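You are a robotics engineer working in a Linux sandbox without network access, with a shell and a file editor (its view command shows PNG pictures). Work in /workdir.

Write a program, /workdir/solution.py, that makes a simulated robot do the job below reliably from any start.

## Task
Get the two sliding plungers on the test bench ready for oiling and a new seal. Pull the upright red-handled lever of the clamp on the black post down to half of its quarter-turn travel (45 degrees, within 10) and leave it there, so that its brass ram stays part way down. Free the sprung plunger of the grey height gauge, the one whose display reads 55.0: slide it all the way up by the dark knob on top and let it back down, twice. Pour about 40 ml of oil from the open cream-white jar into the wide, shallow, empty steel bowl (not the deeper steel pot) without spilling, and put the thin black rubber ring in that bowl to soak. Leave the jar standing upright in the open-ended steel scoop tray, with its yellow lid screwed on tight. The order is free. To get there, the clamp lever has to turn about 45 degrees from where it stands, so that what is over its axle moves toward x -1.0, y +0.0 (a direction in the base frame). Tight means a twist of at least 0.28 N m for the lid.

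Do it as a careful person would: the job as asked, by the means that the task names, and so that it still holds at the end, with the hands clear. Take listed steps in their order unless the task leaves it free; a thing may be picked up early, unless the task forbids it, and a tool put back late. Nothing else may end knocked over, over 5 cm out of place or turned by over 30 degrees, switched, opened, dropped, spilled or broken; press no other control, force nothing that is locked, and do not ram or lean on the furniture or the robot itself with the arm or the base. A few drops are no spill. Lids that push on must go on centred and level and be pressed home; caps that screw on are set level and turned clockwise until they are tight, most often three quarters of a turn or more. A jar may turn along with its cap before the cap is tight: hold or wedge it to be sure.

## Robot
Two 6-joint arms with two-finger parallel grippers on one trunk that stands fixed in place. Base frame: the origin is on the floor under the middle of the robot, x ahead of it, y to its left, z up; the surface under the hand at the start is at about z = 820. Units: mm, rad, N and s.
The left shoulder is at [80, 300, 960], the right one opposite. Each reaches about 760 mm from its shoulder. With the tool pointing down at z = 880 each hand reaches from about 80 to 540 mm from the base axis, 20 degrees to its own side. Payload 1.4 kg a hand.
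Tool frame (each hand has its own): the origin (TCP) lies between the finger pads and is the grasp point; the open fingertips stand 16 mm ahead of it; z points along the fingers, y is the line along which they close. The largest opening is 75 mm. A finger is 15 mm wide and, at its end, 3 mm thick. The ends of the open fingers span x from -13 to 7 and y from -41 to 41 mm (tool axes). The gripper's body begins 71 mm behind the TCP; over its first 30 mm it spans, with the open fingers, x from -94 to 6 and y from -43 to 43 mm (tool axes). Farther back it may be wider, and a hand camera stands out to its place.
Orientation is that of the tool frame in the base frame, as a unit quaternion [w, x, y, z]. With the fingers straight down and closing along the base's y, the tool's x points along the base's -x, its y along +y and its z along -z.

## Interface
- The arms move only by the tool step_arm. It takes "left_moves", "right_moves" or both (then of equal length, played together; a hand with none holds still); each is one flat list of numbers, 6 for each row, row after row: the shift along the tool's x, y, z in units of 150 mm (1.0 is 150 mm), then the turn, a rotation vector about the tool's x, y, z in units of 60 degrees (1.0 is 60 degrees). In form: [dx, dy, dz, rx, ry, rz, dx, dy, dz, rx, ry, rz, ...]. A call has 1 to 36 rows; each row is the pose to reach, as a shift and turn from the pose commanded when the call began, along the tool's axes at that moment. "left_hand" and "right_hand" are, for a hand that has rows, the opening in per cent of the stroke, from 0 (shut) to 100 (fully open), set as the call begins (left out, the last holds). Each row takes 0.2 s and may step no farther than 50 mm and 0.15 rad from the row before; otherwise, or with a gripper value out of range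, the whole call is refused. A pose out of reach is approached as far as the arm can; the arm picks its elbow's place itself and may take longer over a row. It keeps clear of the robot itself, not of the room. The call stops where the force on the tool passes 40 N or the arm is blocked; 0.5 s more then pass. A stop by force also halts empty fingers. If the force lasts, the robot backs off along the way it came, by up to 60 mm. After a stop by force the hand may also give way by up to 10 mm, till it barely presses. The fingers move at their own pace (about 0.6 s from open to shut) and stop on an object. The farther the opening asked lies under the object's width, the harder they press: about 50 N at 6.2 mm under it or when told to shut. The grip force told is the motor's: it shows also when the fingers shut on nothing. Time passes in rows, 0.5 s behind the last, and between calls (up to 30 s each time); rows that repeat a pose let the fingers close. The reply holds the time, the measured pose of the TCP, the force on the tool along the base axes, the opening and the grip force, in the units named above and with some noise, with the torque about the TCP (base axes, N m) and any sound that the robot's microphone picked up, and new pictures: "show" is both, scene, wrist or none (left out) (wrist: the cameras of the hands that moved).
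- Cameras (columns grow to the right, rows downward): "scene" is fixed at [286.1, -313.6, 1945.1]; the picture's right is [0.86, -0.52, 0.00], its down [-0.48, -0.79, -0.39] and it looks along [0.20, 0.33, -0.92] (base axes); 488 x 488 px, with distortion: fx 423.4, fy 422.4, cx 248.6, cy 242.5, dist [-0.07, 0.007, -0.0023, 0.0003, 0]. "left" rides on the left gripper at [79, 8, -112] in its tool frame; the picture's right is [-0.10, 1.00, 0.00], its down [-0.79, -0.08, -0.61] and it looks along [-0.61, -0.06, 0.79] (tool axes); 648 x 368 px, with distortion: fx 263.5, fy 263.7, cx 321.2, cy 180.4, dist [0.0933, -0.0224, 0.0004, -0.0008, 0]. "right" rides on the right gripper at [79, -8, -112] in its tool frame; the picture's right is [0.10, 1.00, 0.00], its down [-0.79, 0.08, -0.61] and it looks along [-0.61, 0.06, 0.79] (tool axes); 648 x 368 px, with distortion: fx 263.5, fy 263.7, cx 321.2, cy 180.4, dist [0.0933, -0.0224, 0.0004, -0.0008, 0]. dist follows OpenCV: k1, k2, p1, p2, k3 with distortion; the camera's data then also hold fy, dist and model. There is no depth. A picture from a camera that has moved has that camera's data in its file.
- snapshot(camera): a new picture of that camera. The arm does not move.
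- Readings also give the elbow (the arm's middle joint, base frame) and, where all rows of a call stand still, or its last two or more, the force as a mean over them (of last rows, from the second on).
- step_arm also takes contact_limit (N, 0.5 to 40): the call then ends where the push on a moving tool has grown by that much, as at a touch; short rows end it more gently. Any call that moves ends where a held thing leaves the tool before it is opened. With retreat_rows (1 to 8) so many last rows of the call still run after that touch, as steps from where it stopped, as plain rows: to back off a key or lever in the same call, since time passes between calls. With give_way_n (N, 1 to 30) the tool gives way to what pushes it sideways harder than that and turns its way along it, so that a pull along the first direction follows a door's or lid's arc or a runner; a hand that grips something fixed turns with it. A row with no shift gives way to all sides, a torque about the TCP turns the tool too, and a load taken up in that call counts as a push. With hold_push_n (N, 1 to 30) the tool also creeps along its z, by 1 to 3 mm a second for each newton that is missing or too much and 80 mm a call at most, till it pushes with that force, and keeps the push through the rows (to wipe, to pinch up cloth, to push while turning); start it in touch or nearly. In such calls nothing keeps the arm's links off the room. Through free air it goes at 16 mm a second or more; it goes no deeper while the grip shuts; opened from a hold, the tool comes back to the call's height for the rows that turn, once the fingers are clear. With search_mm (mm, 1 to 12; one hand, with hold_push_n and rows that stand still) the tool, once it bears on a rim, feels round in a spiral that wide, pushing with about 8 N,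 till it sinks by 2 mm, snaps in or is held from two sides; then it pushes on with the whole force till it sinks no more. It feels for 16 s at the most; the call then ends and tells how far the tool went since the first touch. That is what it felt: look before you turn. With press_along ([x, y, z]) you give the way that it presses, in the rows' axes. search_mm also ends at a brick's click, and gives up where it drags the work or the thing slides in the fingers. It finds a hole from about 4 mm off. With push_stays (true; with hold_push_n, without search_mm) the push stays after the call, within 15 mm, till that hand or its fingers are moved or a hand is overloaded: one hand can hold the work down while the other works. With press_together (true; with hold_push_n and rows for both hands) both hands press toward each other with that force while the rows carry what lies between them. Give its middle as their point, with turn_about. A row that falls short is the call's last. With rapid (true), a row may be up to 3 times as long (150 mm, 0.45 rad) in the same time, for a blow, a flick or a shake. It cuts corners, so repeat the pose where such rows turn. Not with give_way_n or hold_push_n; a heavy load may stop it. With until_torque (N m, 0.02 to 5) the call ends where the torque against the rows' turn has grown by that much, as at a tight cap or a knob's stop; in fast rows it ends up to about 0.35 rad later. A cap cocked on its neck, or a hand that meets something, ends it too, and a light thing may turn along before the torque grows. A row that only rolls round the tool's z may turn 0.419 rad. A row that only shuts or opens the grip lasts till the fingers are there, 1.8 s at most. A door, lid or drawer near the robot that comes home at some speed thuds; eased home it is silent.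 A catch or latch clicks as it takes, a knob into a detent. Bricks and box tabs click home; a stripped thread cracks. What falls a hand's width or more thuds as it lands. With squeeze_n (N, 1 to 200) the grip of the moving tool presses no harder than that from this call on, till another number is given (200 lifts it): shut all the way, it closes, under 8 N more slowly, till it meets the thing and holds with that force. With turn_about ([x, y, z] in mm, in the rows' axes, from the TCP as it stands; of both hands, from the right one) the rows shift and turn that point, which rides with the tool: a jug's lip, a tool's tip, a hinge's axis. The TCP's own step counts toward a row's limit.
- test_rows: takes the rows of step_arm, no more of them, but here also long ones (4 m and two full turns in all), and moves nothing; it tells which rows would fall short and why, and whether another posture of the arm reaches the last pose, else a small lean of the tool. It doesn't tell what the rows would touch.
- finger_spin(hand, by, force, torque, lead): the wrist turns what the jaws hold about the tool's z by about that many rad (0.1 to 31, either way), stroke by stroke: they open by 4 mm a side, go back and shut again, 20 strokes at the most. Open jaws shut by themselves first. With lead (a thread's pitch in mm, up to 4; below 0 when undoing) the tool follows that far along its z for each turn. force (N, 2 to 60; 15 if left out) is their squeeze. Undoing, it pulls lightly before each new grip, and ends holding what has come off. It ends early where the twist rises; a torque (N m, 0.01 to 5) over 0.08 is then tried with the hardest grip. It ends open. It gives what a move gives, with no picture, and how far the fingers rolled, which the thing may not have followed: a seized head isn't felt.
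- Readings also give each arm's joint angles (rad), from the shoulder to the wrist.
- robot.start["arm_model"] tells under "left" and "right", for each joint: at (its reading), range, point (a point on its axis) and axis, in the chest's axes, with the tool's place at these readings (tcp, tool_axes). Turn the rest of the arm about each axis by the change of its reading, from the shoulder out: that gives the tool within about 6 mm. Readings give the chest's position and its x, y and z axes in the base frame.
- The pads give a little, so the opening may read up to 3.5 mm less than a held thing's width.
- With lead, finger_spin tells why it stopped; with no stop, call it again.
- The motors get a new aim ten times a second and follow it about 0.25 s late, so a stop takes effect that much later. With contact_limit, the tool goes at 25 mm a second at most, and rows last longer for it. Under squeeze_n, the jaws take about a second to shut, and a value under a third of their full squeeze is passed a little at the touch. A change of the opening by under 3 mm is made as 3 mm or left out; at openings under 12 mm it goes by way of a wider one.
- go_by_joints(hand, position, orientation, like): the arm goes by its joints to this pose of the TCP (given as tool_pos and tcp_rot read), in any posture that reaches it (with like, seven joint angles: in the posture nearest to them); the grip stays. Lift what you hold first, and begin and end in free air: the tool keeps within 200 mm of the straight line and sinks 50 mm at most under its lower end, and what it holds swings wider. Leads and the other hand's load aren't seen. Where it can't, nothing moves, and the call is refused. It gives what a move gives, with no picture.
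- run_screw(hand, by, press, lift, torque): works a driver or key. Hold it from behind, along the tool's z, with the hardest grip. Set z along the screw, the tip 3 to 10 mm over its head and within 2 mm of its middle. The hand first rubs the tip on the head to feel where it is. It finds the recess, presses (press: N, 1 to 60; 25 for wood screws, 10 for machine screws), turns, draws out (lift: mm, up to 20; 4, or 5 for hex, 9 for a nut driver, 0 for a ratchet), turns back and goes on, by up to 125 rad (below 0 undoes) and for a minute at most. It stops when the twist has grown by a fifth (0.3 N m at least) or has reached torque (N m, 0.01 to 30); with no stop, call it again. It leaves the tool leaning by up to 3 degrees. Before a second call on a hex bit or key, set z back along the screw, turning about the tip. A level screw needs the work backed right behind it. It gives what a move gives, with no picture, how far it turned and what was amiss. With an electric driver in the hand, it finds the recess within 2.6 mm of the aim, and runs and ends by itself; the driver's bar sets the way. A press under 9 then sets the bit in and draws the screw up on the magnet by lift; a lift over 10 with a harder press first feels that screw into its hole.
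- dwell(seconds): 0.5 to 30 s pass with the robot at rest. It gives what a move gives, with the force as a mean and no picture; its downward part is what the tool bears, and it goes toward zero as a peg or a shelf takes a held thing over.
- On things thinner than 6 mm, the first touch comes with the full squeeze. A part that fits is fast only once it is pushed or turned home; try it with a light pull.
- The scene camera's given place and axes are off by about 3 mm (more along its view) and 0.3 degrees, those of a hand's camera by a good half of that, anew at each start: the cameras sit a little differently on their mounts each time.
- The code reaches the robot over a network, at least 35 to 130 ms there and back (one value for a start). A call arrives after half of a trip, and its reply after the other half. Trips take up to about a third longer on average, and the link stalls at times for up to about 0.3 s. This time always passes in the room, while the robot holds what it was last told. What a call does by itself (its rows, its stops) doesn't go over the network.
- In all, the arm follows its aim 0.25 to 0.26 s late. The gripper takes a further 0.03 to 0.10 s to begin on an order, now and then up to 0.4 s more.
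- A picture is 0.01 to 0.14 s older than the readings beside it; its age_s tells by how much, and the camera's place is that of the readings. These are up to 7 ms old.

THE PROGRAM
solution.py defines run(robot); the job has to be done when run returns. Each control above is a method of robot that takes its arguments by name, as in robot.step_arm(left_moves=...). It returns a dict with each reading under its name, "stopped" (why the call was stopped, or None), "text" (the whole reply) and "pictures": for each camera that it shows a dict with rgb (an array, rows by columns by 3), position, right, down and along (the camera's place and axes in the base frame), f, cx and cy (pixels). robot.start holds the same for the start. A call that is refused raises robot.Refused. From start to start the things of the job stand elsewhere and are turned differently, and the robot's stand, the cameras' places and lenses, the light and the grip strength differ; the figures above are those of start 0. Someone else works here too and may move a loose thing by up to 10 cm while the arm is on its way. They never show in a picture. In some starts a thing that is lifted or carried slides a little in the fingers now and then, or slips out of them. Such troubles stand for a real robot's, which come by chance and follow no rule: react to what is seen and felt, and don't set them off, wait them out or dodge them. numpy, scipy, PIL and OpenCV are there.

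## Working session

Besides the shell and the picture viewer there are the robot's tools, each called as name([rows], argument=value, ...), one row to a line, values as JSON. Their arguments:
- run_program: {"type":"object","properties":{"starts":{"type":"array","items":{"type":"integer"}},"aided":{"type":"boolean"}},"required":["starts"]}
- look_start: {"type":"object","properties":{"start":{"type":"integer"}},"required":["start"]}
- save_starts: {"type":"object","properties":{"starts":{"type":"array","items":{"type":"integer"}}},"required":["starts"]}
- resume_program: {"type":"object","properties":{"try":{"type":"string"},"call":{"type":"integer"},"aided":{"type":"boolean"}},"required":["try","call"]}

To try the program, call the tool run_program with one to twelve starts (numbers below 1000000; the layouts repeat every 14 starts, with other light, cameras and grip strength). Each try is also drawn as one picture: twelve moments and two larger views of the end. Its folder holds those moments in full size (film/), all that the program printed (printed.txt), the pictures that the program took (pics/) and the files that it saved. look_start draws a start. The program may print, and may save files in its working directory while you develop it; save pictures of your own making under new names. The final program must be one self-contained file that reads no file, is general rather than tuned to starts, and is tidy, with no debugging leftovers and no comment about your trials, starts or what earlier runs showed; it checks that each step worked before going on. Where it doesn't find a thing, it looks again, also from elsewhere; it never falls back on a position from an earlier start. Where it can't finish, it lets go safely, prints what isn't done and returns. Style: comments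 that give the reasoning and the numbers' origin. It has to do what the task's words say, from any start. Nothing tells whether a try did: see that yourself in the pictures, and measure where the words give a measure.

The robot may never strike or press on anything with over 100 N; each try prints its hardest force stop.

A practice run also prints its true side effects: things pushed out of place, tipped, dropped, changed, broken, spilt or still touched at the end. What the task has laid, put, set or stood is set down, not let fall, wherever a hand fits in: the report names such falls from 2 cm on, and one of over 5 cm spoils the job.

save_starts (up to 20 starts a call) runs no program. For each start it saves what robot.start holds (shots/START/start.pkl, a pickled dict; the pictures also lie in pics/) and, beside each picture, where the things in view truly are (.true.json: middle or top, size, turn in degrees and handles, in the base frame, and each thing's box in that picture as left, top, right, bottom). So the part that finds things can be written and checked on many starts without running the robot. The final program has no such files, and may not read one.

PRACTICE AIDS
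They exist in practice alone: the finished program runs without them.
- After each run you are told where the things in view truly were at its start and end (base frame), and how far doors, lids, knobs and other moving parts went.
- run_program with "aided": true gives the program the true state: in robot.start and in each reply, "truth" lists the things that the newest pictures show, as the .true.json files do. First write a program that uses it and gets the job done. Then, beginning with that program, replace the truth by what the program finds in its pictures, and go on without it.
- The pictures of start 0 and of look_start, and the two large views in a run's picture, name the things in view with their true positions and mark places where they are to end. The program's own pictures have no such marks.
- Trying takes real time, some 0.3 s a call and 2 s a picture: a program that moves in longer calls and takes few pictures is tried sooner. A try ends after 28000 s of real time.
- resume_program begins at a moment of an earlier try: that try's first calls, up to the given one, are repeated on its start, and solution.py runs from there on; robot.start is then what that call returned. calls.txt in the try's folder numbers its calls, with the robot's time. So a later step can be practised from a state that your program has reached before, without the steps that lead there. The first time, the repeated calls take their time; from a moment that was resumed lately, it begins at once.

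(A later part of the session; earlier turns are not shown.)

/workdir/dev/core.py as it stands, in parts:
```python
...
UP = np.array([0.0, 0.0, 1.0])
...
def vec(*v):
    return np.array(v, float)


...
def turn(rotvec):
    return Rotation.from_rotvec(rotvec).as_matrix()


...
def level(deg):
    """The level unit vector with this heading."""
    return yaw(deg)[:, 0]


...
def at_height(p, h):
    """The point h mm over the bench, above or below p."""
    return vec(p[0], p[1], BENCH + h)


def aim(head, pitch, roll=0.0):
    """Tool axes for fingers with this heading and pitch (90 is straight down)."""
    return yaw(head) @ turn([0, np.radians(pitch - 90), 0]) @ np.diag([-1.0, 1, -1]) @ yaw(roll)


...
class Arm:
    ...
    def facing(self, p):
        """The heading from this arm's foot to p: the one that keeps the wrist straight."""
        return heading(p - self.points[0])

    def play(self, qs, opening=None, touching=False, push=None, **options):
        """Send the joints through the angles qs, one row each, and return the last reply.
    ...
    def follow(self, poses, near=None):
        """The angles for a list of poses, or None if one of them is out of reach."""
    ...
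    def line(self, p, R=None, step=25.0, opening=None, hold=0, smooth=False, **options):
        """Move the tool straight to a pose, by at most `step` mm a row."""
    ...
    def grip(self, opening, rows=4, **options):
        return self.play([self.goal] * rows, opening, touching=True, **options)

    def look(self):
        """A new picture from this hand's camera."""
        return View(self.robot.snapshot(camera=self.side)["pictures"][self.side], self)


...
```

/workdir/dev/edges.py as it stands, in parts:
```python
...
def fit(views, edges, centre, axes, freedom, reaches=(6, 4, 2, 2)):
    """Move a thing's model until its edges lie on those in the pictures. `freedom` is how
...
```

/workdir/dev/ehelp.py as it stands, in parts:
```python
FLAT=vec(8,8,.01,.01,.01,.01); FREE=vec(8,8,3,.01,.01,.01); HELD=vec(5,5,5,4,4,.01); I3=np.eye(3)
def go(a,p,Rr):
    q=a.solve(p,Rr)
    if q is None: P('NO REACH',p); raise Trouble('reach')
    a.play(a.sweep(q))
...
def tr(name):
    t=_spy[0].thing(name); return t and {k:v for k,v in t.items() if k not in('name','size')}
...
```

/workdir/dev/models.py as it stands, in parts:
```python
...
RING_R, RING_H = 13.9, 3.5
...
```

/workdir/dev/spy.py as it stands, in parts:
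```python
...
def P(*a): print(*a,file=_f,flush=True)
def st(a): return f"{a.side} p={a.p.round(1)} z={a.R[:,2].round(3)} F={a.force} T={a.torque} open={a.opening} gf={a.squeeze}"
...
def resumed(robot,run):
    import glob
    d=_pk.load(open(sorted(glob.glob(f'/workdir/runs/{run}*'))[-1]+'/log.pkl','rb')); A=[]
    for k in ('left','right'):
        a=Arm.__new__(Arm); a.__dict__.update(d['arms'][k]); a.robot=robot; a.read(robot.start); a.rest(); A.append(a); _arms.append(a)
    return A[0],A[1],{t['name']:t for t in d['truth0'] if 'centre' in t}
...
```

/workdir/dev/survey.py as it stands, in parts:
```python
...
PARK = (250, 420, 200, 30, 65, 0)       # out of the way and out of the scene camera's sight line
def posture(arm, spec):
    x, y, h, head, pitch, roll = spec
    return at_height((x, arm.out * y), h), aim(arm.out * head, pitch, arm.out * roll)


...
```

```bash
cd /workdir/dev; cat edges.py models.py survey.py spy.py ehelp.py
```

```text
# -------------------------------------------------------------- finding edges

def tint(rgb, name):
    """One number for each pixel, little affected by exposure and colour cast."""
    r, g, b = np.moveaxis(rgb.astype(np.float32), -1, 0)
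    if name == "yellow":
        return (np.minimum(r, 1.3 * g) - b) / (r + b + 30) * 2
    if name == "red":
        return (r - np.maximum(g, b)) / (r + 30) * 2
    return np.log((r + g + b) / 3 + 15)


def arc(view, centre, axis, radius, height, part="all", n=60):
    """Points, tangents and outward directions of a circle on a round thing: all of it,
    or the part that is near to or far from the camera."""
    middle = centre + height * axis
    points = circle(middle, radius, axis, n)
    outward = (points - middle) / radius
    facing = ((view.o - points) * outward).sum(1)
    keep = {"all": np.ones(n, bool), "near": facing > 0, "far": facing < 0}[part]
    return points[keep], np.cross(axis, outward[keep]), outward[keep]


def flanks(view, centre, axis, radius, low, high, n=12):
    """The same for the two straight sides of a cylinder's outline."""
    toward = view.o - centre - ((view.o - centre) @ axis) * axis
    cos = min(1.0, radius / norm(toward))
    sides = [cos * unit(toward) + s * np.sqrt(1 - cos ** 2) * unit(np.cross(axis, toward)) for s in (-1, 1)]
    n = n if cos < 0.8 else 0       # from right above, no sides show
    outward = np.repeat(sides, n, axis=0)
    along = np.tile(np.linspace(low, high, n), 2)[:, None] * axis
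    return centre + radius * outward + along, np.tile(axis, (2 * n, 1)), outward


def segment(a, b, outward, n=16):
    """The same for a straight edge, short of its corners."""
    points = a + np.linspace(0.06, 0.94, n)[:, None] * (b - a)
    return points, np.tile(unit(b - a), (n, 1)), np.tile(outward, (n, 1))


def find_edges(view, curve, name, kind, reach):
    """Look across a curve for an edge: a "fall" or "rise" outward, a "step" either way,
    or a "bright" or "dark" line. For the points in sight, returns them, their pixels'
    normals, how far off the edge lies and how clear it is (0 to 1). Distances are in
    pixels, or in units of 0.7 mm where the camera is so near that a pixel is finer."""
    points, tangents, outward = curve
    if len(points) == 0:
        return points, np.zeros((0, 2)), np.zeros(0), np.zeros(0)
    uv = view.pixels(points)
    along = unit(view.pixels(points + 0.2 * tangents) - uv + 1e-9)
    normal = along[:, ::-1] * [1, -1]
    normal *= np.where(((view.pixels(points + 0.2 * outward) - uv) * normal).sum(1) < 0, -1, 1)[:, None]
    zoom = max(1.0, 0.7 * view.K[0, 0] / norm(points.mean(0) - view.o))
    steps = np.arange(-2 * reach - 5, 2 * reach + 6) / 2
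    strip = uv[:, None] + zoom * steps[:, None] * normal[:, None]
    samples = [view.sample(strip + zoom * d * along[:, None]) for d in (-1, 0, 1)]
    v = np.mean([tint(rgb, name) for rgb, _ in samples], axis=0)
    seen = samples[1][1][:, len(steps) // 2 - 5:len(steps) // 2 + 6].all(1)
    rise = v[:, 6:-2] - v[:, 2:-6]
    ridge = v[:, 4:-4] - (v[:, :-8] + v[:, 8:]) / 2
    answer = {"rise": rise, "fall": -rise, "step": np.abs(rise), "bright": ridge, "dark": -ridge}[kind]
    answer, steps = answer * samples[1][1][:, 4:-4], steps[4:-4]
    soft = np.maximum(answer, 0) / (np.abs(answer) + 0.1)
    best = (soft * np.exp(-0.25 * (steps / reach) ** 2))[:, 1:-1].argmax(1) + 1
    rows = np.arange(len(best))
    for _ in range(3):      # from the weighted choice, climb to the edge's own peak
        best = np.clip(best + np.array([answer[rows, best + d] for d in (-1, 0, 1)]).argmax(0) - 1,
                       1, len(steps) - 2)
    a, b, c = (answer[rows, best + d] for d in (-1, 0, 1))
    shift = steps[best] + 0.5 * np.clip((c - a) / np.maximum(2 * (2 * b - a - c), 1e-6), -1, 1)
    clear = np.clip((b - 0.02) / 0.1, 0, 1)
    return points[seen], normal[seen] / zoom, shift[seen], clear[seen]


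def fit(views, edges, centre, axes, freedom, reaches=(6, 4, 2, 2)):
    """Move a thing's model until its edges lie on those in the pictures. `freedom` is how
    far it may be off: along the base's three axes (mm) and about them (degrees). Returns
    its place, its axes, the share of its edges in sight that were found, and their number."""
    scale = np.r_[freedom[:3], np.radians(freedom[3:])]
    x, start, start_axes = np.zeros(6), centre, axes
    for reach in reaches:
        J, shift, clear = [], [], []
        for view in views:
            for curve, name, kind in edges(view, centre, axes):
                points, normal, d, c = find_edges(view, curve, name, kind, reach)
                if len(points):
                    uv = view.pixels(points)
                    G = np.stack([((view.pixels(points + 0.1 * e) - uv) * normal).sum(1) / 0.1
                                  for e in np.eye(3)], 1)
                    J.append(np.hstack([G, np.cross(points - centre, G)]) * scale)
                    shift.append(d)
                    clear.append(c)
        if not J:
            return centre, axes, 0.0, 0
        J, shift, clear = np.vstack(J), np.concatenate(shift), np.concatenate(clear)
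        step = np.zeros(6)
        for width in (reach / 2, reach / 3, reach / 4, reach / 4):
            w = clear / (1 + ((shift - J @ step) / width) ** 2) ** 2
            step = np.linalg.solve(J.T @ (J * w[:, None]) + np.eye(6), J.T @ (w * shift) - x)
        x += step
        centre, axes = start + (x * scale)[:3], turn((x * scale)[3:]) @ start_axes
    return centre, axes, float((clear * (np.abs(shift - J @ step) < 1.0)).mean()), len(shift)

# --------------------------------------------------------- the things' shapes
# All sizes are in mm, measured in the hand cameras' pictures; heights count from the foot.

JAR_R, JAR_H = 34.0, 88.0
NECK_R, MOUTH_R, NECK_LOW = 25.9, 23.4, 68.2      # outside, inside, and where the inside widens
COLLAR_R, COLLAR_H = 28.6, 71.0                    # the yellow ring under the neck
LID_R, LID_H = 29.0, 14.5
BOWL_R, BOWL_H = 60.0, 54.0
RING_R, RING_H = 13.9, 3.5


def jar_edges(view, foot, axes):
    up = axes[:, 2]
    sight = view.o - foot - JAR_H * up
    edges = [(flanks(view, foot, up, JAR_R, 10, 46), "grey", "step")]
    if norm(sight) > 1.1 * view.K[0, 0]:    # from afar the rim and the collar are mere lines
        return edges + [(arc(view, foot, up, (NECK_R + MOUTH_R) / 2, JAR_H), "grey", "bright"),
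                        (arc(view, foot, up, COLLAR_R - 1, COLLAR_H + 0.7, "near"), "yellow", "bright")]
    edges += [(arc(view, foot, up, COLLAR_R, COLLAR_H, "near"), "yellow", "fall"),
              (arc(view, foot, up, NECK_R, COLLAR_H + 1.9, "near"), "yellow", "rise"),
              (flanks(view, foot, up, NECK_R, 75, 87, 4), "grey", "step")]
    if unit(sight) @ up > 0.2:
        edges += [(arc(view, foot, up, NECK_R, JAR_H, "far"), "grey", "step"),
                  (arc(view, foot, up, MOUTH_R, JAR_H, "near"), "grey", "rise")]
    if unit(sight) @ up > 0.62:
        edges += [(arc(view, foot, up, MOUTH_R, NECK_LOW, "far"), "grey", "rise")]
    return edges


def lid_edges(view, foot, axes):
    up = axes[:, 2]
    return [(arc(view, foot, up, LID_R - 0.5, LID_H, "far"), "yellow", "fall"),
            (arc(view, foot, up, LID_R - 0.5, LID_H, "near"), "grey", "fall"),
            (arc(view, foot, up, LID_R, 0, "near"), "yellow", "fall")]


def bowl_edges(view, foot, axes):
    up = axes[:, 2]
    return [(arc(view, foot, up, BOWL_R, BOWL_H), "grey", "step"),
            (arc(view, foot, up, 54, 0, "near"), "grey", "rise")]


def ring_edges(view, foot, axes):
    return [(arc(view, foot, axes[:, 2], RING_R, RING_H / 2, n=36), "grey", "dark")]

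# Postures for the first look round, for the left hand (mirrored for the right): x, y, height
# over the bench, heading, pitch and roll. They stay over the loose things and short of the
# fixtures, and bend the wrist in many ways so that each joint's error shows by itself.
SURVEY = [(300, 370, 165, 10, 85, 0), (340, 290, 160, 25, 75, 70), (330, 190, 160, -15, 88, -55),
          (390, 120, 150, -40, 65, 0), (350, 80, 160, -25, 80, 45), (400, 210, 175, -50, 70, -45),
          (440, 300, 170, -20, 72, 20), (290, 250, 190, -10, 60, -15)]
PARK = (250, 420, 200, 30, 65, 0)       # out of the way and out of the scene camera's sight line


def posture(arm, spec):
    x, y, h, head, pitch, roll = spec
    return at_height((x, arm.out * y), h), aim(arm.out * head, pitch, arm.out * roll)


def look_round(robot, arms):
    views = []
    for arm in arms:
        arm.line(*posture(arm, (360, 300, 150, 0, 80, 0)), step=30)
    for arm in arms:
        for spec in SURVEY + [PARK]:
            arm.play(arm.sweep(arm.solve(*posture(arm, spec))))
            if spec is not PARK:
                views.append(arm.look())
    views.append(View(robot.snapshot(camera="scene")["pictures"]["scene"]))
    return views

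import pickle as _pk, time as _tm
class Spy:
    def __init__(s,r): s.r=r; s.start=r.start; s.Refused=r.Refused; s.log=[]; s.tag=''; s.truth=r.start.get('truth'); s.n=0
    def __getattr__(s,n):
        f=getattr(s.r,n)
        def g(**kw):
            r=f(**kw); s.n+=1
            if r.get('truth'): s.truth=r['truth']
            s.log.append((n,kw,r,s.tag)); s.last=r; return r
        return g
    def thing(s,name):
        return next((t for t in s.truth if t['name']==name and 'centre' in t),None)
_f=open('out.txt','w')
def P(*a): print(*a,file=_f,flush=True)
def st(a): return f"{a.side} p={a.p.round(1)} z={a.R[:,2].round(3)} F={a.force} T={a.torque} open={a.opening} gf={a.squeeze}"
_views=[]
_vi=View.__init__
def _init(self,*a,**k):
    _vi(self,*a,**k); _views.append(self); self.tag=_spy[0].tag if _spy else ''; self.call=_spy[0].n if _spy else 0
    if self.arm: self.lean=self.arm.lean.copy(); self.opening=self.arm.opening
    self.truth=_spy[0].truth if _spy else None
View.__init__=_init
_spy=[]
def dump(robot):
    arms={a.side:{k:x for k,x in a.__dict__.items() if k!='robot'} for a in _arms}
    V=[dict(v.__dict__,arm=v.arm.side if v.arm else None) for v in _views]
    L=[(n,kw,{k:x for k,x in r.items() if k!='pictures'},t) for n,kw,r,t in robot.log]
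    _pk.dump(dict(arms=arms,views=V,calls=L,truth0=robot.start.get('truth'),plays=_plays,start={k:x for k,x in robot.start.items() if k!='pictures'}),open('log.pkl','wb'))
def spied(main):
    def run(robot):
        np.set_printoptions(precision=2,suppress=True,linewidth=150)
        r=Spy(robot); _spy.append(r)
        try: main(r)
        finally: dump(r)
    return run
def resumed(robot,run):
    import glob
    d=_pk.load(open(sorted(glob.glob(f'/workdir/runs/{run}*'))[-1]+'/log.pkl','rb')); A=[]
    for k in ('left','right'):
        a=Arm.__new__(Arm); a.__dict__.update(d['arms'][k]); a.robot=robot; a.read(robot.start); a.rest(); A.append(a); _arms.append(a)
    return A[0],A[1],{t['name']:t for t in d['truth0'] if 'centre' in t}
_plays=[]
_pl=Arm.play
def _play(self,qs,opening=None,**o):
    qs=list(qs); e=dict(side=self.side,q0=self.q.copy(),lean0=self.lean.copy(),qs=np.array(qs),opening=opening,o=o,call=_spy[0].n,tag=_spy[0].tag)
    r=_pl(self,qs,opening,**o); e.update(sent=self.sent.copy(),short=self.short.copy(),q1=self.q.copy(),lean1=self.lean.copy(),F=self.force,T=self.torque,stopped=r['stopped'],open=self.opening); _plays.append(e); return r
Arm.play=_play
_arms=[]
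_ai=Arm.__init__
def _ainit(self,*a): _ai(self,*a); _arms.append(self)
Arm.__init__=_ainit
FLAT=vec(8,8,.01,.01,.01,.01); FREE=vec(8,8,3,.01,.01,.01); HELD=vec(5,5,5,4,4,.01); I3=np.eye(3)
def go(a,p,Rr):
    q=a.solve(p,Rr)
    if q is None: P('NO REACH',p); raise Trouble('reach')
    a.play(a.sweep(q))
def look(a,tag): _spy[0].tag=tag; return a.look()
def tr(name):
    t=_spy[0].thing(name); return t and {k:v for k,v in t.items() if k not in('name','size')}
def see(a,target,head,pitch,off,dist,tag,roll=0):
    Rr=aim(head,pitch,roll); d=level(head)*np.sin(np.radians(off))-UP*np.cos(np.radians(off)); p=target-d*dist-Rr@a.eye
    if a.solve(p,Rr) is None: P('no',tag); return
    go(a,p,Rr); return look(a,tag)
```

```bash
cd /workdir/dev; cat e9.py e5.py devlib.py show.py t16.py; ls ../runs; cat ../shots/7/pics/*scene.true.json | head -c 3500
```

```text
@spied
def run(robot):
    L,R,T=resumed(robot,'006'); C=lambda n:at_height(T[n]['centre'],0); JAR='assembly oil jar'
    jar=C(JAR)+[3,2,0]
    go(L,vec(330,200,1000),aim(-20,70))
    Rr=aim(L.facing(jar),55)
    for back in (130,70):
        p=jar+42*UP-back*Rr[:,2]; L.line(p,Rr); e=L.p-p; v=look(L,'pre')
        j,_,sh,n=fit([v],jar_edges,jar,I3,FREE); P('jar',j,sh,n,e); jar=j
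    g=jar+42*UP; L.line(g-35*Rr[:,2],Rr,step=12); P(L.p-g+35*Rr[:,2]); L.line(g,Rr,step=9); P(L.p-g); L.grip(0); P(st(L))
    p=L.p+UP*40; L.line(p,step=8,smooth=True); P(L.p-p)
    W=vec(315,15,BENCH); R2=aim(L.facing(W),55)
    L.line(W+72*UP,R2,step=20,smooth=True)
    L.line(W+55*UP,R2,step=8); L.line(W+34*UP,R2,step=4,touching=True); P(st(L))
    L.grip(75); L.line(L.p-90*R2[:,2],step=12); v=look(L,'set'); P(tr(JAR))
    jar,_,sh,n=fit([v],jar_edges,W,I3,FLAT); P('jar',jar,sh,n)
    L.line(L.p+40*UP)
    lid=C('lid')+[3,1,0]; Rr=aim(L.facing(lid),90,0)
    for h in (115,60):
        p=lid+h*UP; L.line(p,Rr); v=look(L,'lid'); lid,_,sh,n=fit([v],lid_edges,lid,I3,FLAT); P('lid',lid,sh,n,L.p-p)
    L.line(lid+35*UP,Rr,step=8); L.line(lid+19*UP,Rr,step=6); P(st(L)); L.grip(0); P(st(L)); look(L,'lidheld')
    L.line(lid+120*UP,step=12); v=look(L,'lidup'); P(tr('lid'),st(L))
    c,ax,sh,n=fit([v],lid_edges,L.p-18*UP,I3,HELD); inh=L.R.T@(c-L.p); P('lid in hand',inh,L.R.T@ax[:,2],sh,n)
    Rr=aim(L.facing(jar),90,-100)
    L.line(jar+115*UP-Rr@inh,Rr,step=12); v=look(L,'over'); L.line(jar+100*UP-Rr@inh,Rr,step=8); look(L,'over')
    off=np.zeros(3); rng=np.random.default_rng(1); ins=[]
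    def tap(o):
        L.line(jar+o+102*UP-Rr@inh,Rr,step=8,touching=True,hold=1); L.line(jar+o+76*UP-Rr@inh,Rr,step=5,touching=True)
        e=L.p+L.R@inh-jar; look(L,'tap'); t=tr('lid'); j=tr(JAR); P('tap',o[:2],e,L.force,vec(*t['centre'])-j['centre'],j['centre'],t['tilt'],j['tilt']); return e
    for k in range(22):
        o=np.r_[rng.uniform(-3,3,2),0]+[0,1,0]; e=tap(o)
        if e[2]<84: ins.append(o)
    o=np.mean(ins,0) if ins else np.zeros(3)
    for k in range(8):
        if tap(o+np.r_[rng.normal(0,.3*k,2),0])[2]<84: break
    else: return
    c=L.p
    def twist(a0,a1,force,n=6):
        qs=L.follow([(at_height(c,L.p[2]-BENCH),Rr@yaw(a)) for a in np.linspace(a0,a1,n+1)[1:]])
        r=L.play(qs+qs[-1:]*2,touching=True,push=-force*UP); P(a1,force,r['stopped'],st(L),L.q[5].round(2),[l for l in r['text'].split('\n') if 'sound' in l or 'hear' in l]); look(L,'turn'); P('    ',tr('lid'),tr(JAR)); return r
    for rep in range(3):
        F=(6,10,28)[rep]; twist(0,0,F)
        for k in range(5): twist(40*k,40*k+40,F)
        twist(200,200,0); L.grip(72); twist(200,0,0,32); L.grip(0)
    L.line(L.p+40*UP); look(L,'lift'); P(st(L),tr('lid'),tr(JAR))
FLAT=vec(8,8,.01,.01,.01,.01)
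@spied
def run(robot):
    L,R,T=resumed(robot,'006'); C=lambda n:at_height(T[n]['centre'],0)
    def go(a,p,Rr):
        q=a.solve(p,Rr)
        if q is None: P('NO REACH',p); raise Trouble('reach')
        a.play(a.sweep(q))
    def look(a,tag): robot.tag=tag; return a.look()
    def jt():
        t=robot.thing('assembly oil jar'); return t
    jar=C('assembly oil jar')+[3,2,0]
    go(L,vec(330,200,1000),aim(-20,70))
    Rr=aim(L.facing(jar),55)
    for back in (130,70):
        p=jar+42*UP-back*Rr[:,2]; L.line(p,Rr); L.settle(p,Rr); v=look(L,'pre')
        j,_,sh,n=fit([v],jar_edges,jar,np.eye(3),vec(8,8,3,.01,.01,.01)); P('jar',j,sh,n,L.p-p); jar=j
    g=jar+42*UP; L.line(g-20*Rr[:,2],Rr,step=12); L.line(g,Rr,step=6); P(st(L),L.p-g); look(L,'around')
    L.grip(0); P(st(L)); v=look(L,'held'); P(jt())
    L.line(L.p+UP*30,step=8,smooth=True); P(st(L)); v=look(L,'lifted'); P(jt())
    j,ax,sh,n=fit([v],jar_edges,L.p-42*UP,np.eye(3),vec(5,5,5,4,4,.01)); P('in hand',j-L.p,ax[:,2],sh,n)
    W=vec(310,0,BENCH); R2=aim(L.facing(W),55)
    L.line(W+72*UP,R2,step=20,smooth=True); P(st(L))
    L.line(W+50*UP,R2,step=8); r=L.line(W+34*UP,R2,step=2,contact_limit=5); P(r['stopped'],st(L))
    L.grip(75); L.line(L.p-90*R2[:,2],step=12); v=look(L,'set'); P(jt())
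    jar,_,sh,n=fit([v],jar_edges,W,np.eye(3),FLAT); P('jar',jar,sh,n)
    # look in
    for off in (15,25,35):
        hd=L.facing(jar); Rr=aim(hd,88); d=level(hd)*np.sin(np.radians(off))-UP*np.cos(np.radians(off))
        p=jar+88*UP-d*175-Rr@L.eye
        if L.solve(p,Rr) is None: P('no',off); continue
        L.line(p,Rr); look(L,f'in{off}')
    go(L,*posture(L,PARK))
    # right top grasp
    go(R,vec(330,-200,1000),aim(20,70))
    Rr=aim(R.facing(jar),90)
    for back in (110,70):
        p=jar+42*UP-back*Rr[:,2]; R.line(p,Rr); R.settle(p,Rr); v=look(R,'pre')
        j,_,sh,n=fit([v],jar_edges,jar,np.eye(3),vec(8,8,3,.01,.01,.01)); P('jar',j,sh,n,R.p-p); jar=j
    g=jar+42*UP; R.line(g-20*Rr[:,2],Rr,step=12); R.line(g,Rr,step=6); P(st(R),R.p-g)
    R.grip(0); P(st(R)); look(R,'held')
    R.line(R.p+UP*80,step=12,smooth=True); P(st(R)); v=look(R,'lifted'); P(jt())
    j,ax,sh,n=fit([v],jar_edges,R.p-42*UP,np.eye(3),vec(5,5,5,4,4,.01)); P('in hand',R.R.T@(j-R.p),R.R.T@ax[:,2],sh,n)
    lip=R.R.T@(j+JAR_H*ax[:,2]-R.p)+[24.5,0,0]
    bowl=C('weighing bowl')+[4,2,0]; hd=R.facing(bowl); spot=bowl-10*level(hd)
    def pose(tilt):
        Rr=aim(hd,90-tilt); H=max(110,66+88*np.cos(np.radians(tilt))+9.5*np.sin(np.radians(tilt))) if tilt<60 else 118
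        return spot+H*UP-Rr@lip,Rr
    R.line(*pose(25),step=15,smooth=True)
    # left watches
    Rw=aim(L.facing(bowl),55); go(L,vec(330,200,1000),aim(-20,70)); go(L,bowl-level(L.facing(bowl))*170+170*UP,Rw)
    for tilt in range(35,81,5):
        R.line(*pose(tilt),step=3,hold=8); look(R,f'tilt{tilt}'); look(L,f'tilt{tilt}'); P(tilt,90-np.degrees(np.arcsin(-R.R[2,2])),jt(),robot.last.get('text','')[-200:])
    R.line(*pose(25),step=10,smooth=True); look(L,'after')
    P(robot.truth)
import pickle,sys,os,time
from core import *
np.set_printoptions(precision=2,suppress=True,linewidth=170)
class FakeRobot:
    def __init__(s,start): s.start=start
def arms_of(s):
    r=FakeRobot(pickle.load(open(f'/workdir/shots/{s}/start.pkl','rb'))); return Arm(r,'left'),Arm(r,'right')
def save(name,rgb,sc=1):
    if sc!=1: rgb=cv2.resize(rgb,None,fx=sc,fy=sc,interpolation=cv2.INTER_CUBIC)
    cv2.imwrite('/workdir/v/'+name+'.png',rgb[...,::-1] if rgb.ndim==3 else rgb)
def tile(ims,cols):
    h=max(i.shape[0] for i in ims); w=max(i.shape[1] for i in ims); rows=(len(ims)+cols-1)//cols
    M=np.zeros((rows*h,cols*w,3),np.uint8)
    for k,i in enumerate(ims): M[k//cols*h:k//cols*h+i.shape[0],k%cols*w:k%cols*w+i.shape[1]]=i if i.ndim==3 else i[...,None]
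    return M
import glob
def load(run):
    if not os.path.isdir(run): run=sorted(glob.glob(f'/workdir/runs/{run}*'))[-1]
    d=pickle.load(open(run+'/log.pkl','rb')); arms={}
    for k,x in d['arms'].items(): a=Arm.__new__(Arm); a.__dict__.update(x); arms[k]=a
    V=[]
    for x in d['views']: v=View.__new__(View); v.__dict__.update(x); v.arm=arms.get(x['arm']); V.append(v)
    d['V']=V; d['A']=arms; return d
def truth(T,name): return next((t for t in T if t['name']==name and 'centre' in t),None)
def draw(v,curves,box=None,sc=4,gamma=1):
    if box is None:
        uv=v.pixels(np.vstack(curves)); lo=np.maximum(uv.min(0)-15,0).astype(int); hi=(uv.max(0)+15).astype(int); box=(*lo,*hi)
    im=v.rgb[box[1]:box[3],box[0]:box[2]]; im=(255*(im/255.)**gamma).astype(np.uint8)
    im=cv2.resize(im,None,fx=sc,fy=sc,interpolation=cv2.INTER_CUBIC)
    cols=[(255,0,0),(0,255,0),(0,128,255),(255,0,255),(0,255,255)]
    for k,c in enumerate(curves):
        for u in (v.pixels(c)-box[:2]+.5)*sc-.5: cv2.circle(im,(int(round(u[0])),int(round(u[1]))),1,cols[k%5],-1)
    return im
def side_view(v,c,w,h0,h1,sc=5,gamma=0.7,n=None):
    d=unit((c-v.o)*[1,1,0]) if n is None else n; r=np.cross(d,UP); a,b=np.meshgrid(np.arange(-w,w,1/sc),np.arange(h1,h0,-1/sc))
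    G=at_height(c,0)+a[...,None]*r+b[...,None]*UP
    im=cv2.remap(v.rgb,v.pixels(G).astype(np.float32),None,cv2.INTER_CUBIC); im=(255*(im/255.)**gamma).astype(np.uint8)
    for k in range(-w//10*10,w,10): im[::4,int((k+w)*sc)]=(255,0,0) if k==0 else (0,255,0)
    for k in range(h0//10*10+10,h1,10):
        im[int((h1-k)*sc),::4]=(0,255,0); cv2.putText(im,str(k),(0,int((h1-k)*sc)),0,.4,(255,255,0))
    return im
exec(open('/workdir/dev/edges.py').read())
def shape_fit(views,edges,x0,sig,reaches=(4,3,2,2,2)):
    x=np.array(x0,float); sig=np.array(sig,float)
    for reach in reaches:
        J,S,C=[],[],[]
        for v in views:
            E=edges(v,x); D=[edges(v,x+np.eye(len(x))[k]*1e-4) for k in range(len(x))]
            for g,(cur,name,kind) in enumerate(E):
                if any(len(d[g][0][0])!=len(cur[0]) for d in D): continue
                p,n,s,c=find_edges(v,cur,name,kind,reach)
                if not len(p): continue
                idx=[np.flatnonzero((cur[0]==q).all(1))[0] for q in p]; uv=v.pixels(p)
                J.append(np.stack([((v.pixels(d[g][0][0][idx])-uv)*n).sum(1)*1e4 for d in D],1)*sig); S.append(s); C.append(c)
        J,S,C=np.vstack(J),np.concatenate(S),np.concatenate(C); st=np.zeros(len(x))
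        for wd in (reach/2,reach/3,reach/4,reach/4):
            w=C/(1+((S-J@st)/wd)**2)**2; st=np.linalg.solve(J.T@(J*w[:,None])+np.eye(len(x)),J.T@(w*S))
        x+=st*sig
    return x,float((C*(np.abs(S)<1)).mean())
def plot(x,ys,lo=None,hi=None,w=560,h=300,title='',xt=5,cols=None):
    im=np.full((h,w,3),255,np.uint8); ys=[np.asarray(y,float) for y in ys]
    lo=min(np.nanmin(y) for y in ys) if lo is None else lo; hi=max(np.nanmax(y) for y in ys) if hi is None else hi
    X=lambda a:(np.asarray(a)-x[0])/(x[-1]-x[0])*(w-1); Y=lambda a:(h-15)*(1-(a-lo)/(hi-lo+1e-9))
    for t in np.arange(np.ceil(x[0]/xt)*xt,x[-1],xt): cv2.line(im,(int(X(t)),0),(int(X(t)),h),(220,220,220)); cv2.putText(im,'%g'%t,(int(X(t))-6,h-3),0,.35,(0,0,0))
    C=cols or [(255,0,0),(0,160,0),(0,0,255),(255,0,255),(0,180,180),(200,150,0),(0,0,0),(128,128,128)]
    for k,y in enumerate(ys):
        ok=np.isfinite(y); cv2.polylines(im,[(np.c_[X(x),np.clip(Y(np.nan_to_num(y)),-50,h+50)][ok]*16).astype(np.int32)],False,C[k%len(C)],1,cv2.LINE_AA,4)
    cv2.putText(im,f'{title} [{lo:.3g},{hi:.3g}]',(3,12),0,.45,(0,0,0)); cv2.rectangle(im,(0,0),(w-1,h-1),(0,0,0)); return im
from devlib import *
# show.py run pattern [cols] [side]
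import re
d=load(sys.argv[1]); ims=[]
for i,v in enumerate(d['V']):
    if re.search(sys.argv[2],v.tag+'/'+(v.arm.side if v.arm else 'scene')):
        im=np.ascontiguousarray(v.rgb[::-1,::-1][90:,104:-104] if v.arm else v.rgb); cv2.putText(im,f'{i} {v.tag}',(3,14),0,.5,(0,255,0)); ims.append(im)
save('a',tile(ims,int(sys.argv[3]) if len(sys.argv)>3 else 4))
from devlib import *
def retained(tilt,r=31.5,floor=3,sh=54,head=0):
    h=np.arange(floor,88,.25)+.125; rr=np.interp(h,[sh,68.2],[r,23.4])
    # offset of the oil's edge from the axis, toward the lip
    t=np.radians(tilt); s=23.4-((88-h)*np.cos(t)+head)/np.sin(t); c=np.clip(s/rr,-1,1)
    return (rr**2*(np.arccos(c)-c*np.sqrt(1-c*c))).sum()*.25/1000
for r in (31,31.5,32):
  for head in (0,1.5):
    V0=np.pi*r*r*37.5/1000
    print(r,head,'V0 %.0f'%V0,[(t,round(V0-retained(t,r,head=head),1)) for t in (58,60,62,65,70,75,80.5)])
003_start3
004_start3
004_start4
005_start2
006_start7
007_start7
008_start7
009_start7
010_start7
011_start7
012_start7
013_start7
{"time_s": 0.0, "things": [{"name": "clamp lever", "centre": [688.0, -208.0, 1068.0], "handles": [[688.0, -209.0, 1108.0]], "moves": "turns", "axis": [0.0, -1.0, 0.0], "pivot": [688.0, -194.0, 1003.0], "now": 0.0, "shut_open": [0.0, 90.0], "box": [322, 130, 343, 170]}, {"name": "gauge lifting knob", "centre": [670.0, 110.0, 1030.0], "handles": [[670.0, 110.0, 1069.0]], "moves": "slides", "axis": [0.0, 0.0, 1.0], "now": -0.0, "shut_open": [0.0, 40.0], "box": [191, 163, 206, 201]}, {"name": "rubber o-ring", "centre": [304.0, -89.0, 822.0], "size": [32.0, 30.0, 4.0], "yaw": 153.0, "tilt": 0, "foot_top_z": [820.0, 824.0], "box": [286, 329, 299, 341]}, {"name": "weigh bowl", "top": [462.0, -121.0, 824.0], "size": [76.0, 76.0], "yaw": -54.0}, {"name": "assembly oil jar",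 "centre": [519.0, 50.0, 864.0], "size": [68.0, 68.0, 88.0], "yaw": -132.0, "tilt": 0, "foot_top_z": [820.0, 908.0], "box": [218, 241, 244, 272]}, {"name": "weighing bowl", "centre": [462.0, -121.0, 848.0], "size": [120.0, 117.0, 55.0], "yaw": -54.0, "tilt": 0, "foot_top_z": [820.0, 875.0], "box": [276, 248, 323, 294]}, {"name": "steel scoop tray", "top": [395.0, 268.0, 822.0], "size": [80.0, 70.0], "yaw": 76.0}, {"name": "steel scoop tray", "centre": [384.0, 246.0, 855.0], "size": [172.0, 151.0, 70.0], "yaw": 76.0, "tilt": 0, "foot_top_z": [820.0, 890.0], "box": [119, 287, 199, 348]}, {"name": "lid", "centre": [390.0, 80.0, 827.0], "size": [58.0, 57.0, 15.0], "yaw": -180.0, "tilt": 0, "foot_top_z": [820.0, 835.0], "box": [213, 297, 236, 320]}, {"name": "dust cap", "centre": [628.0, 386.0, 889.0], "size": [13.0, 12.0, 13.0], "yaw": -180.0, "tilt": 0, "foot_top_z": [882.0, 895.0], "box": [98, 222, 104, 228]}, {"name": "capped sample valve", "centre": [628.0, 386.0, 862.0], "size": [18.0, 18.0, 60.0], "yaw": -180.0, "tilt": 0, "foot_top_z": [832.0, 892.0], "box": [102, 226, 110, 231]}, {"name": "water pot", "centre": [650.0, -330.0, 865.0], "size": [110.0, 107.0, 90.0], "yaw": 180.0, "tilt": 0, "foot_top_z": [820.0, 910.0], "box": [344, 172, 390, 220]}, {"name": "tally button", "centre": [650.0, 242.0, 880.0], "moves": "slides", "axis": [0.0, 0.0, -1.0], "now": -0.0, "shut_open": [0.0, 4.0], "box": [152, 211, 159, 218]}, {"name": "dust cap", "centre": [628.0, 434.0, 889.0], "size": [13.0, 12.0, 13.0], "yaw": -180.0, "tilt": 0, "foot_top_z": [882.0, 895.0], "box": [81, 224, 86, 230]}, {"name": "capped sample valve", "centre": [628.0, 434.0, 862.0], "size": [18.0, 18.0, 60.0], "yaw": -180.0, "tilt": 0, "foot_top_z": [832.0, 892.0], "box": [84, 228, 93, 236]}, {"name": "tally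 zero button", "centre": [650.0, 215.0, 880.0], "moves": "slides", "axis": [0.0, 0.0, -1.0], "now": -0.0, "shut_open": [0.0, 4.0], "box": [163, 210, 169, 216]}]}
```

View /workdir/start0/pics/000_scene.png

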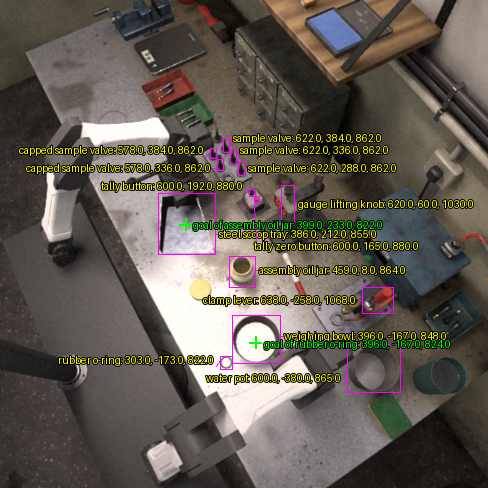

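```bash
cd /workdir/dev; cat > e10.py <<'EOF'
@spied
def run(robot):
    L,R,T=resumed(robot,'006'); C=lambda n:at_height(T[n]['centre'],0)
    snd=lambda r:[l for l in r['text'].split('\n') if 'sound' in l or 'hear' in l]
    # ring
    ring=C('rubber o-ring')+[2,-2,0]; bowl=C('weighing bowl')
    go(R,vec(330,-200,1000),aim(20,70))
    Rr=aim(R.facing(ring),90)
    for h in (110,55):
        p=ring+h*UP+RING_R*Rr[:,1]; R.line(p,Rr,opening=75 if h>60 else 60); v=look(R,'ring'); ring,_,sh,n=fit([v],ring_edges,ring,I3,FLAT); P('ring',ring,sh,n,R.p-p)
    g=ring+RING_R*Rr[:,1]
    R.line(g+30*UP,Rr,step=8,opening=22); P(R.p-g); look(R,'ring'); R.line(g+10*UP,Rr,step=5,touching=True); P(R.p-g,st(R)); look(R,'down')
    R.grip(0); P(st(R),tr('rubber o-ring')); look(R,'grip')
    R.line(g+100*UP,Rr,step=10); v=look(R,'up'); P(st(R),tr('rubber o-ring'))
    c,ax,sh,n=fit([v],ring_edges,R.p-16*UP-RING_R*Rr[:,1],I3,vec(4,4,4,10,10,.01)); P('in hand',R.R.T@(c-R.p),R.R.T@ax[:,2],sh,n)
    hd=R.facing(bowl); R2=aim(hd,80); tip=bowl-8*level(hd)+8*R2[:,1]
    R.line(tip+90*UP-16*R2[:,2],R2,step=15); look(R,'over')
    R.line(tip+25*UP-16*R2[:,2],R2,step=10); P(R.p+16*R.R[:,2]-tip); R.line(tip+3*UP-16*R2[:,2],R2,step=5,touching=True); P(R.p+16*R.R[:,2]-tip,st(R)); look(R,'in')
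    R.grip(18); look(R,'open'); R.line(tip+100*UP-16*R2[:,2],R2,step=10); R.grip(75); look(R,'out'); P(tr('rubber o-ring'),tr('weighing bowl'))
    go(R,*posture(R,PARK))
    # knob
    k=vec(*T['gauge lifting knob']['handles'][0]); Rr=aim(L.facing(k),15)
    go(L,vec(400,250,1060),aim(-15,30))
    for back in (140,70,35):
        L.line(k-back*Rr[:,2],Rr,opening=60); look(L,'knob'); P(back,L.p-k+back*Rr[:,2])
    L.line(k,Rr,step=8); P(st(L),L.p-k); look(L,'knob'); L.grip(0); P(st(L)); look(L,'kgrip')
    for rep in range(2):
        for dz in ((20,40,50,60,70) if rep==0 else (60,)):
            r=L.line(k+dz*UP,Rr,step=6,touching=True,hold=1); look(L,f'k{dz}'); P(dz,L.p-k,L.force,snd(r),tr('gauge lifting knob'))
        for dz in ((20,0,-8) if rep==0 else (-4,)):
            r=L.line(k+dz*UP,Rr,step=6,touching=True,hold=1); look(L,f'k{dz}'); P(dz,L.p-k,L.force,snd(r),tr('gauge lifting knob'))
    L.line(k,Rr,touching=True); L.grip(60); L.line(k-120*Rr[:,2],Rr,step=15); look(L,'kdone'); P(tr('gauge lifting knob'))
    go(L,vec(400,250,1060),aim(-15,30)); go(L,*posture(L,PARK))
    # lever
    h=vec(*T['clamp lever']['handles'][0]); ax=h-105*UP; Rr=aim(0,15)
    go(R,vec(400,-250,1080),aim(5,25))
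    for back in (140,70,35):
        R.line(h-back*Rr[:,2],Rr,opening=60); look(R,'lever'); P(back,R.p-h+back*Rr[:,2])
    R.line(h,Rr,step=8); P(st(R),R.p-h); look(R,'lever'); R.grip(0,squeeze_n=15,rows=6); P(st(R)); look(R,'lgrip')
    pose=lambda a:(ax+turn([0,-np.radians(a),0])@(105*UP),aim(0,15-a/3))
    for a0 in (0,15,30):
        qs=R.follow([pose(a) for a in np.linspace(a0,a0+15,6)[1:]]); r=R.play(qs,touching=True); look(R,f'l{a0+15}'); P(a0+15,R.p-pose(a0+15)[0],R.force,R.opening,snd(r),tr('clamp lever'))
    R.grip(60); look(R,'lopen'); P(tr('clamp lever')); R.line(R.p-100*level(0),step=15); look(R,'ldone'); P(tr('clamp lever'))
    robot.dwell(seconds=5); look(R,'ldone'); P(tr('clamp lever'))
EOF
cat core.py edges.py models.py survey.py spy.py ehelp.py e10.py > ../solution.py
```

```text
(no output)
```

resume_program(try="006_start7", call=36, aided=true)

```text
start 7: the program ran to its end; ended at 144 s after 84 calls; force stops 0; side effects: none; picture: runs/014_start7/film.png
truly, at the start (base frame, mm): clamp lever middle [688.0, -208.0, 1068.0], turned to 0.0 degrees (shut 0.0, open 90.0); gauge lifting knob middle [670.0, 110.0, 1030.0], slid to -0.0 (shut 0.0, open 40.0); rubber o-ring middle [304.0, -89.0, 822.0], turned 153.0 degrees; weigh bowl top [462.0, -121.0, 824.0], turned -54.0 degrees; assembly oil jar middle [519.0, 50.0, 864.0], turned -132.0 degrees; weighing bowl middle [462.0, -121.0, 848.0], turned -54.0 degrees; steel scoop tray top [395.0, 268.0, 822.0], turned 76.0 degrees; steel scoop tray middle [384.0, 246.0, 855.0], turned 76.0 degrees; lid middle [390.0, 80.0, 827.0], turned -180.0 degrees; dust cap middle [628.0, 386.0, 889.0], turned -180.0 degrees; capped sample valve middle [628.0, 386.0, 862.0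], turned -180.0 degrees; water pot middle [650.0, -330.0, 865.0], turned 180.0 degrees; tally button middle [650.0, 242.0, 880.0], slid to -0.0 (shut 0.0, open 4.0); dust cap middle [628.0, 434.0, 889.0], turned -180.0 degrees; capped sample valve middle [628.0, 434.0, 862.0], turned -180.0 degrees; tally zero button middle [650.0, 215.0, 880.0], slid to -0.0 (shut 0.0, open 4.0)
truly, at the end (base frame, mm): clamp lever middle [648.0, -208.0, 1054.0], turned to 38.0 degrees (shut 0.0, open 90.0); gauge lifting knob middle [670.0, 110.0, 1030.0], slid to -0.0 (shut 0.0, open 40.0); rubber o-ring middle [453.0, -132.0, 826.0], turned 136.0 degrees; weigh bowl top [462.0, -121.0, 824.0], turned -54.0 degrees; assembly oil jar middle [519.0, 50.0, 864.0], turned -132.0 degrees; weighing bowl middle [462.0, -121.0, 848.0], turned -54.0 degrees; steel scoop tray top [395.0, 268.0, 822.0], turned 76.0 degrees; clamp ram middle [660.0, -180.0, 968.0], slid to 13.9 (shut 0.0, open 33.0); steel scoop tray middle [384.0, 246.0, 855.0], turned 76.0 degrees; water pot middle [650.0, -330.0, 865.0], turned 180.0 degrees; marker cap middle [623.0, -60.0, 830.0], turned -10.0 degrees; marker pen middle [632.0, -10.0, 829.0], turned -10.0 degrees; sponge middle [630.0, -445.0, 836.0]; water beaker middle [770.0, -430.0, 885.0], turned -180.0 degrees; dust cap middle [628.0, 434.0, 889.0], turned -180.0 degrees; test button middle [820.0, -90.0, 862.0], slid to -0.0 (shut 0.0, open 4.0)
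truly, parts that move: clamp lever turns from 0 (shut) to 90 (open) degrees: 0 at the start, 0 to 38 on the way, 38 at the end; gauge lifting knob slides from 0 (shut) to 40 (open) mm: -0 at the start, -0 to 40 on the way, -0 at the end; tally button slides from 0 (shut) to 4 (open) mm: -0 at the start, -0 to -0 on the way, -0 at the end; tally zero button slides from 0 (shut) to 4 (open) mm: -0 at the start, -0 to -0 on the way, -0 at the end; clamp ram slides from 0 (shut) to 33 (open) mm: 0 at the start, 0 to 13.9 on the way, 13.9 at the end; sprung seal head slides from 0 (shut) to 5 (open) mm: -0 at the start, -0 to -0 on the way, -0 at the end; test button slides from 0 (shut) to 4 (open) mm: -0 at the start, -0 to -0 on the way, -0 at the end; tester power switch turns from 0 (shut) to 60 (open) degrees: 0 at the start, 0 to 0 on the way, 0 at the end
```

```bash
cd /workdir/dev; cat ../runs/014_start7/out.txt | cut -c1-330 | sed "s/'box.*//; s/'handles[^m]*'moves//"; python3 show.py 014 'ring|down|grip/r|up|over|in/|open/|out' 4
```

```text
ring [305.98 -85.35 820.  ] 0.6666666865348816 36 [-0.72 -2.64  1.25]
ring [306.83 -85.01 820.  ] 0.7777777910232544 36 [-0.23  1.41 -0.6 ]
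[-0.73 -0.78 31.71]
[-0.23  0.02 16.62] right p=[297.6 -74.4 836.6] z=[-0.  0. -1.] F=[-1.2  0.9  6.1] T=[ 0.06 -0.07 -0.02] open=22.1 gf=0.1
right p=[298.  -74.6 836.6] z=[ 0. -0. -1.] F=[0.59 1.71 6.29] T=[-0.09 -0.07 -0.01] open=4.3 gf=59.8 {'centre': [303.0, -87.0, 822.0], 'yaw': 153.0, 'tilt': 2, 'foot_top_z': [820.0, 825.0]}
right p=[299.3 -74.4 920.2] z=[ 0.01  0.01 -1.  ] F=[ 2.3  2.6 -1.2] T=[-0.01 -0.04 -0.02] open=4.3 gf=59.6 {'centre': [304.0, -85.0, 905.0], 'yaw': 153.0, 'tilt': 1, 'foot_top_z': [903.0, 908.0]}
in hand [ -0.26 -12.23  16.11] [-0.04 -0.04 -1.  ] 0.800000011920929 15
[-1.52 -2.51 26.75]
[-1.18  0.55  5.39] right p=[ 447.7 -117.5  841.2] z=[ 0.16  0.07 -0.98] F=[-1.5 -1.6  3. ] T=[0.   0.05 0.02] open=4.3 gf=60.5
{'centre': [453.0, -132.0, 826.0], 'yaw': 136.0, 'tilt': 0, 'foot_top_z': [824.0, 828.0]} {'centre': [462.0, -121.0, 848.0], 'yaw': -54.0, 'tilt': 0, 'foot_top_z': [820.0, 875.0]}
140 [ 0.01 -2.67 -5.  ]
70 [-2.85  0.46 -2.65]
35 [ 2.54 -1.11  2.42]
left p=[ 669.2  110.  1069.4] z=[ 0.92 -0.29 -0.26] F=[-10.7   3.5  -3.9] T=[-0.02 -0.07  0.03] open=60.0 gf=0.0 [-0.79  0.01  0.36]
left p=[ 670.6  113.6 1069.9] z=[ 0.93 -0.28 -0.26] F=[-4.96  1.1  -0.12] T=[-0.03 -0.11  0.1 ] open=20.8 gf=59.7
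20 [ 0.46  3.37 15.76] [-9.4  1.8 -4.2] [] {'centre': [670.0, 110.0, 1045.0], ': 'slides', 'axis': [0.0, 0.0, 1.0], 'now': 14.6, 'shut_open': [0.0, 40.0]}
40 [ 1.14  4.42 30.01] [-7.3  1.  -4.5] [] {'centre': [670.0, 110.0, 1059.0], ': 'slides', 'axis': [0.0, 0.0, 1.0], 'now': 28.7, 'shut_open': [0.0, 40.0]}
50 [ 1.22  4.29 37.36] [-9.7  2.7 -7.1] [] {'centre': [670.0, 110.0, 1066.0], ': 'slides', 'axis': [0.0, 0.0, 1.0], 'now': 35.8, 'shut_open': [0.0, 40.0]}
60 [ 1.22  4.16 42.12] [-5.5  1.2 -5.6] ['heard: thud'] {'centre': [670.0, 110.0, 1070.0], ': 'slides', 'axis': [0.0, 0.0, 1.0], 'now': 40.0, 'shut_open': [0.0, 40.0]}
70 [ 1.16  3.62 42.66] [-7.4  3.  -7.2] [] {'centre': [670.0, 110.0, 1070.0], ': 'slides', 'axis': [0.0, 0.0, 1.0], 'now': 40.0, 'shut_open': [0.0, 40.0]}
20 [0.52 3.95 2.79] [ 8.7 -3.2  0.6] [] {'centre': [670.0, 110.0, 1031.0], ': 'slides', 'axis': [0.0, 0.0, 1.0], 'now': 0.4, 'shut_open': [0.0, 40.0]}
0 [0.13 3.01 1.54] [ 6.  -1.5  2.4] [] {'centre': [670.0, 110.0, 1030.0], ': 'slides', 'axis': [0.0, 0.0, 1.0], 'now': -0.0, 'shut_open': [0.0, 40.0]}
-8 [0.16 2.74 1.07] [ 4.3 -1.2  4. ] [] {'centre': [670.0, 110.0, 1030.0], ': 'slides', 'axis': [0.0, 0.0, 1.0], 'now': -0.0, 'shut_open': [0.0, 40.0]}
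60 [ 1.46  3.76 41.92] [-6.9  2.1 -6. ] ['heard: thud'] {'centre': [670.0, 110.0, 1070.0], ': 'slides', 'axis': [0.0, 0.0, 1.0], 'now': 40.0, 'shut_open': [0.0, 40.0]}
-4 [0.88 4.14 1.25] [ 4.7 -2.3  3. ] [] {'centre': [670.0, 110.0, 1030.0], ': 'slides', 'axis': [0.0, 0.0, 1.0], 'now': -0.0, 'shut_open': [0.0, 40.0]}
{'centre': [670.0, 110.0, 1030.0], ': 'slides', 'axis': [0.0, 0.0, 1.0], 'now': -0.0, 'shut_open': [0.0, 40.0]}
140 [ 1.52 -0.94 -3.5 ]
70 [-2.43  1.03  0.59]
35 [ 1.36 -0.42  0.63]
right p=[ 687.8 -208.2 1108.4] z=[ 0.97 -0.   -0.25] F=[-6.5 -0.7 -2.9] T=[ 0.04 -0.08 -0.06] open=60.0 gf=0.1 [-0.22  0.77  0.38]
right p=[ 688.  -207.4 1108.6] z=[ 0.97  0.01 -0.25] F=[-3.96 -0.31 -0.57] T=[ 0.   -0.17  0.02] open=19.8 gf=17.6
15 [4.35 3.51 2.74] [9.8 1.4 0.8] 19.8 [] {'centre': [675.0, -208.0, 1067.0], ': 'turns', 'axis': [0.0, -1.0, 0.0], 'pivot': [688.0, -194.0, 1003.0], 'now': 11.2, 'shut_open': [0.0, 90.0]}
30 [3.26 3.94 4.61] [10.8  1.6  1. ] 19.8 [] {'centre': [661.0, -208.0, 1062.0], ': 'turns', 'axis': [0.0, -1.0, 0.0], 'pivot': [688.0, -194.0, 1003.0], 'now': 25.0, 'shut_open': [0.0, 90.0]}
45 [3.78 3.14 7.52] [9.4 2.1 1.8] 19.8 [] {'centre': [648.0, -208.0, 1054.0], ': 'turns', 'axis': [0.0, -1.0, 0.0], 'pivot': [688.0, -194.0, 1003.0], 'now': 38.0, 'shut_open': [0.0, 90.0]}
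{'centre': [648.0, -208.0, 1054.0], ': 'turns', 'axis': [0.0, -1.0, 0.0], 'pivot': [688.0, -194.0, 1003.0], 'now': 38.0, 'shut_open': [0.0, 90.0]}
{'centre': [648.0, -208.0, 1054.0], ': 'turns', 'axis': [0.0, -1.0, 0.0], 'pivot': [688.0, -194.0, 1003.0], 'now': 38.0, 'shut_open': [0.0, 90.0]}
{'centre': [648.0, -208.0, 1054.0], ': 'turns', 'axis': [0.0, -1.0, 0.0], 'pivot': [688.0, -194.0, 1003.0], 'now': 38.0, 'shut_open': [0.0, 90.0]}
```

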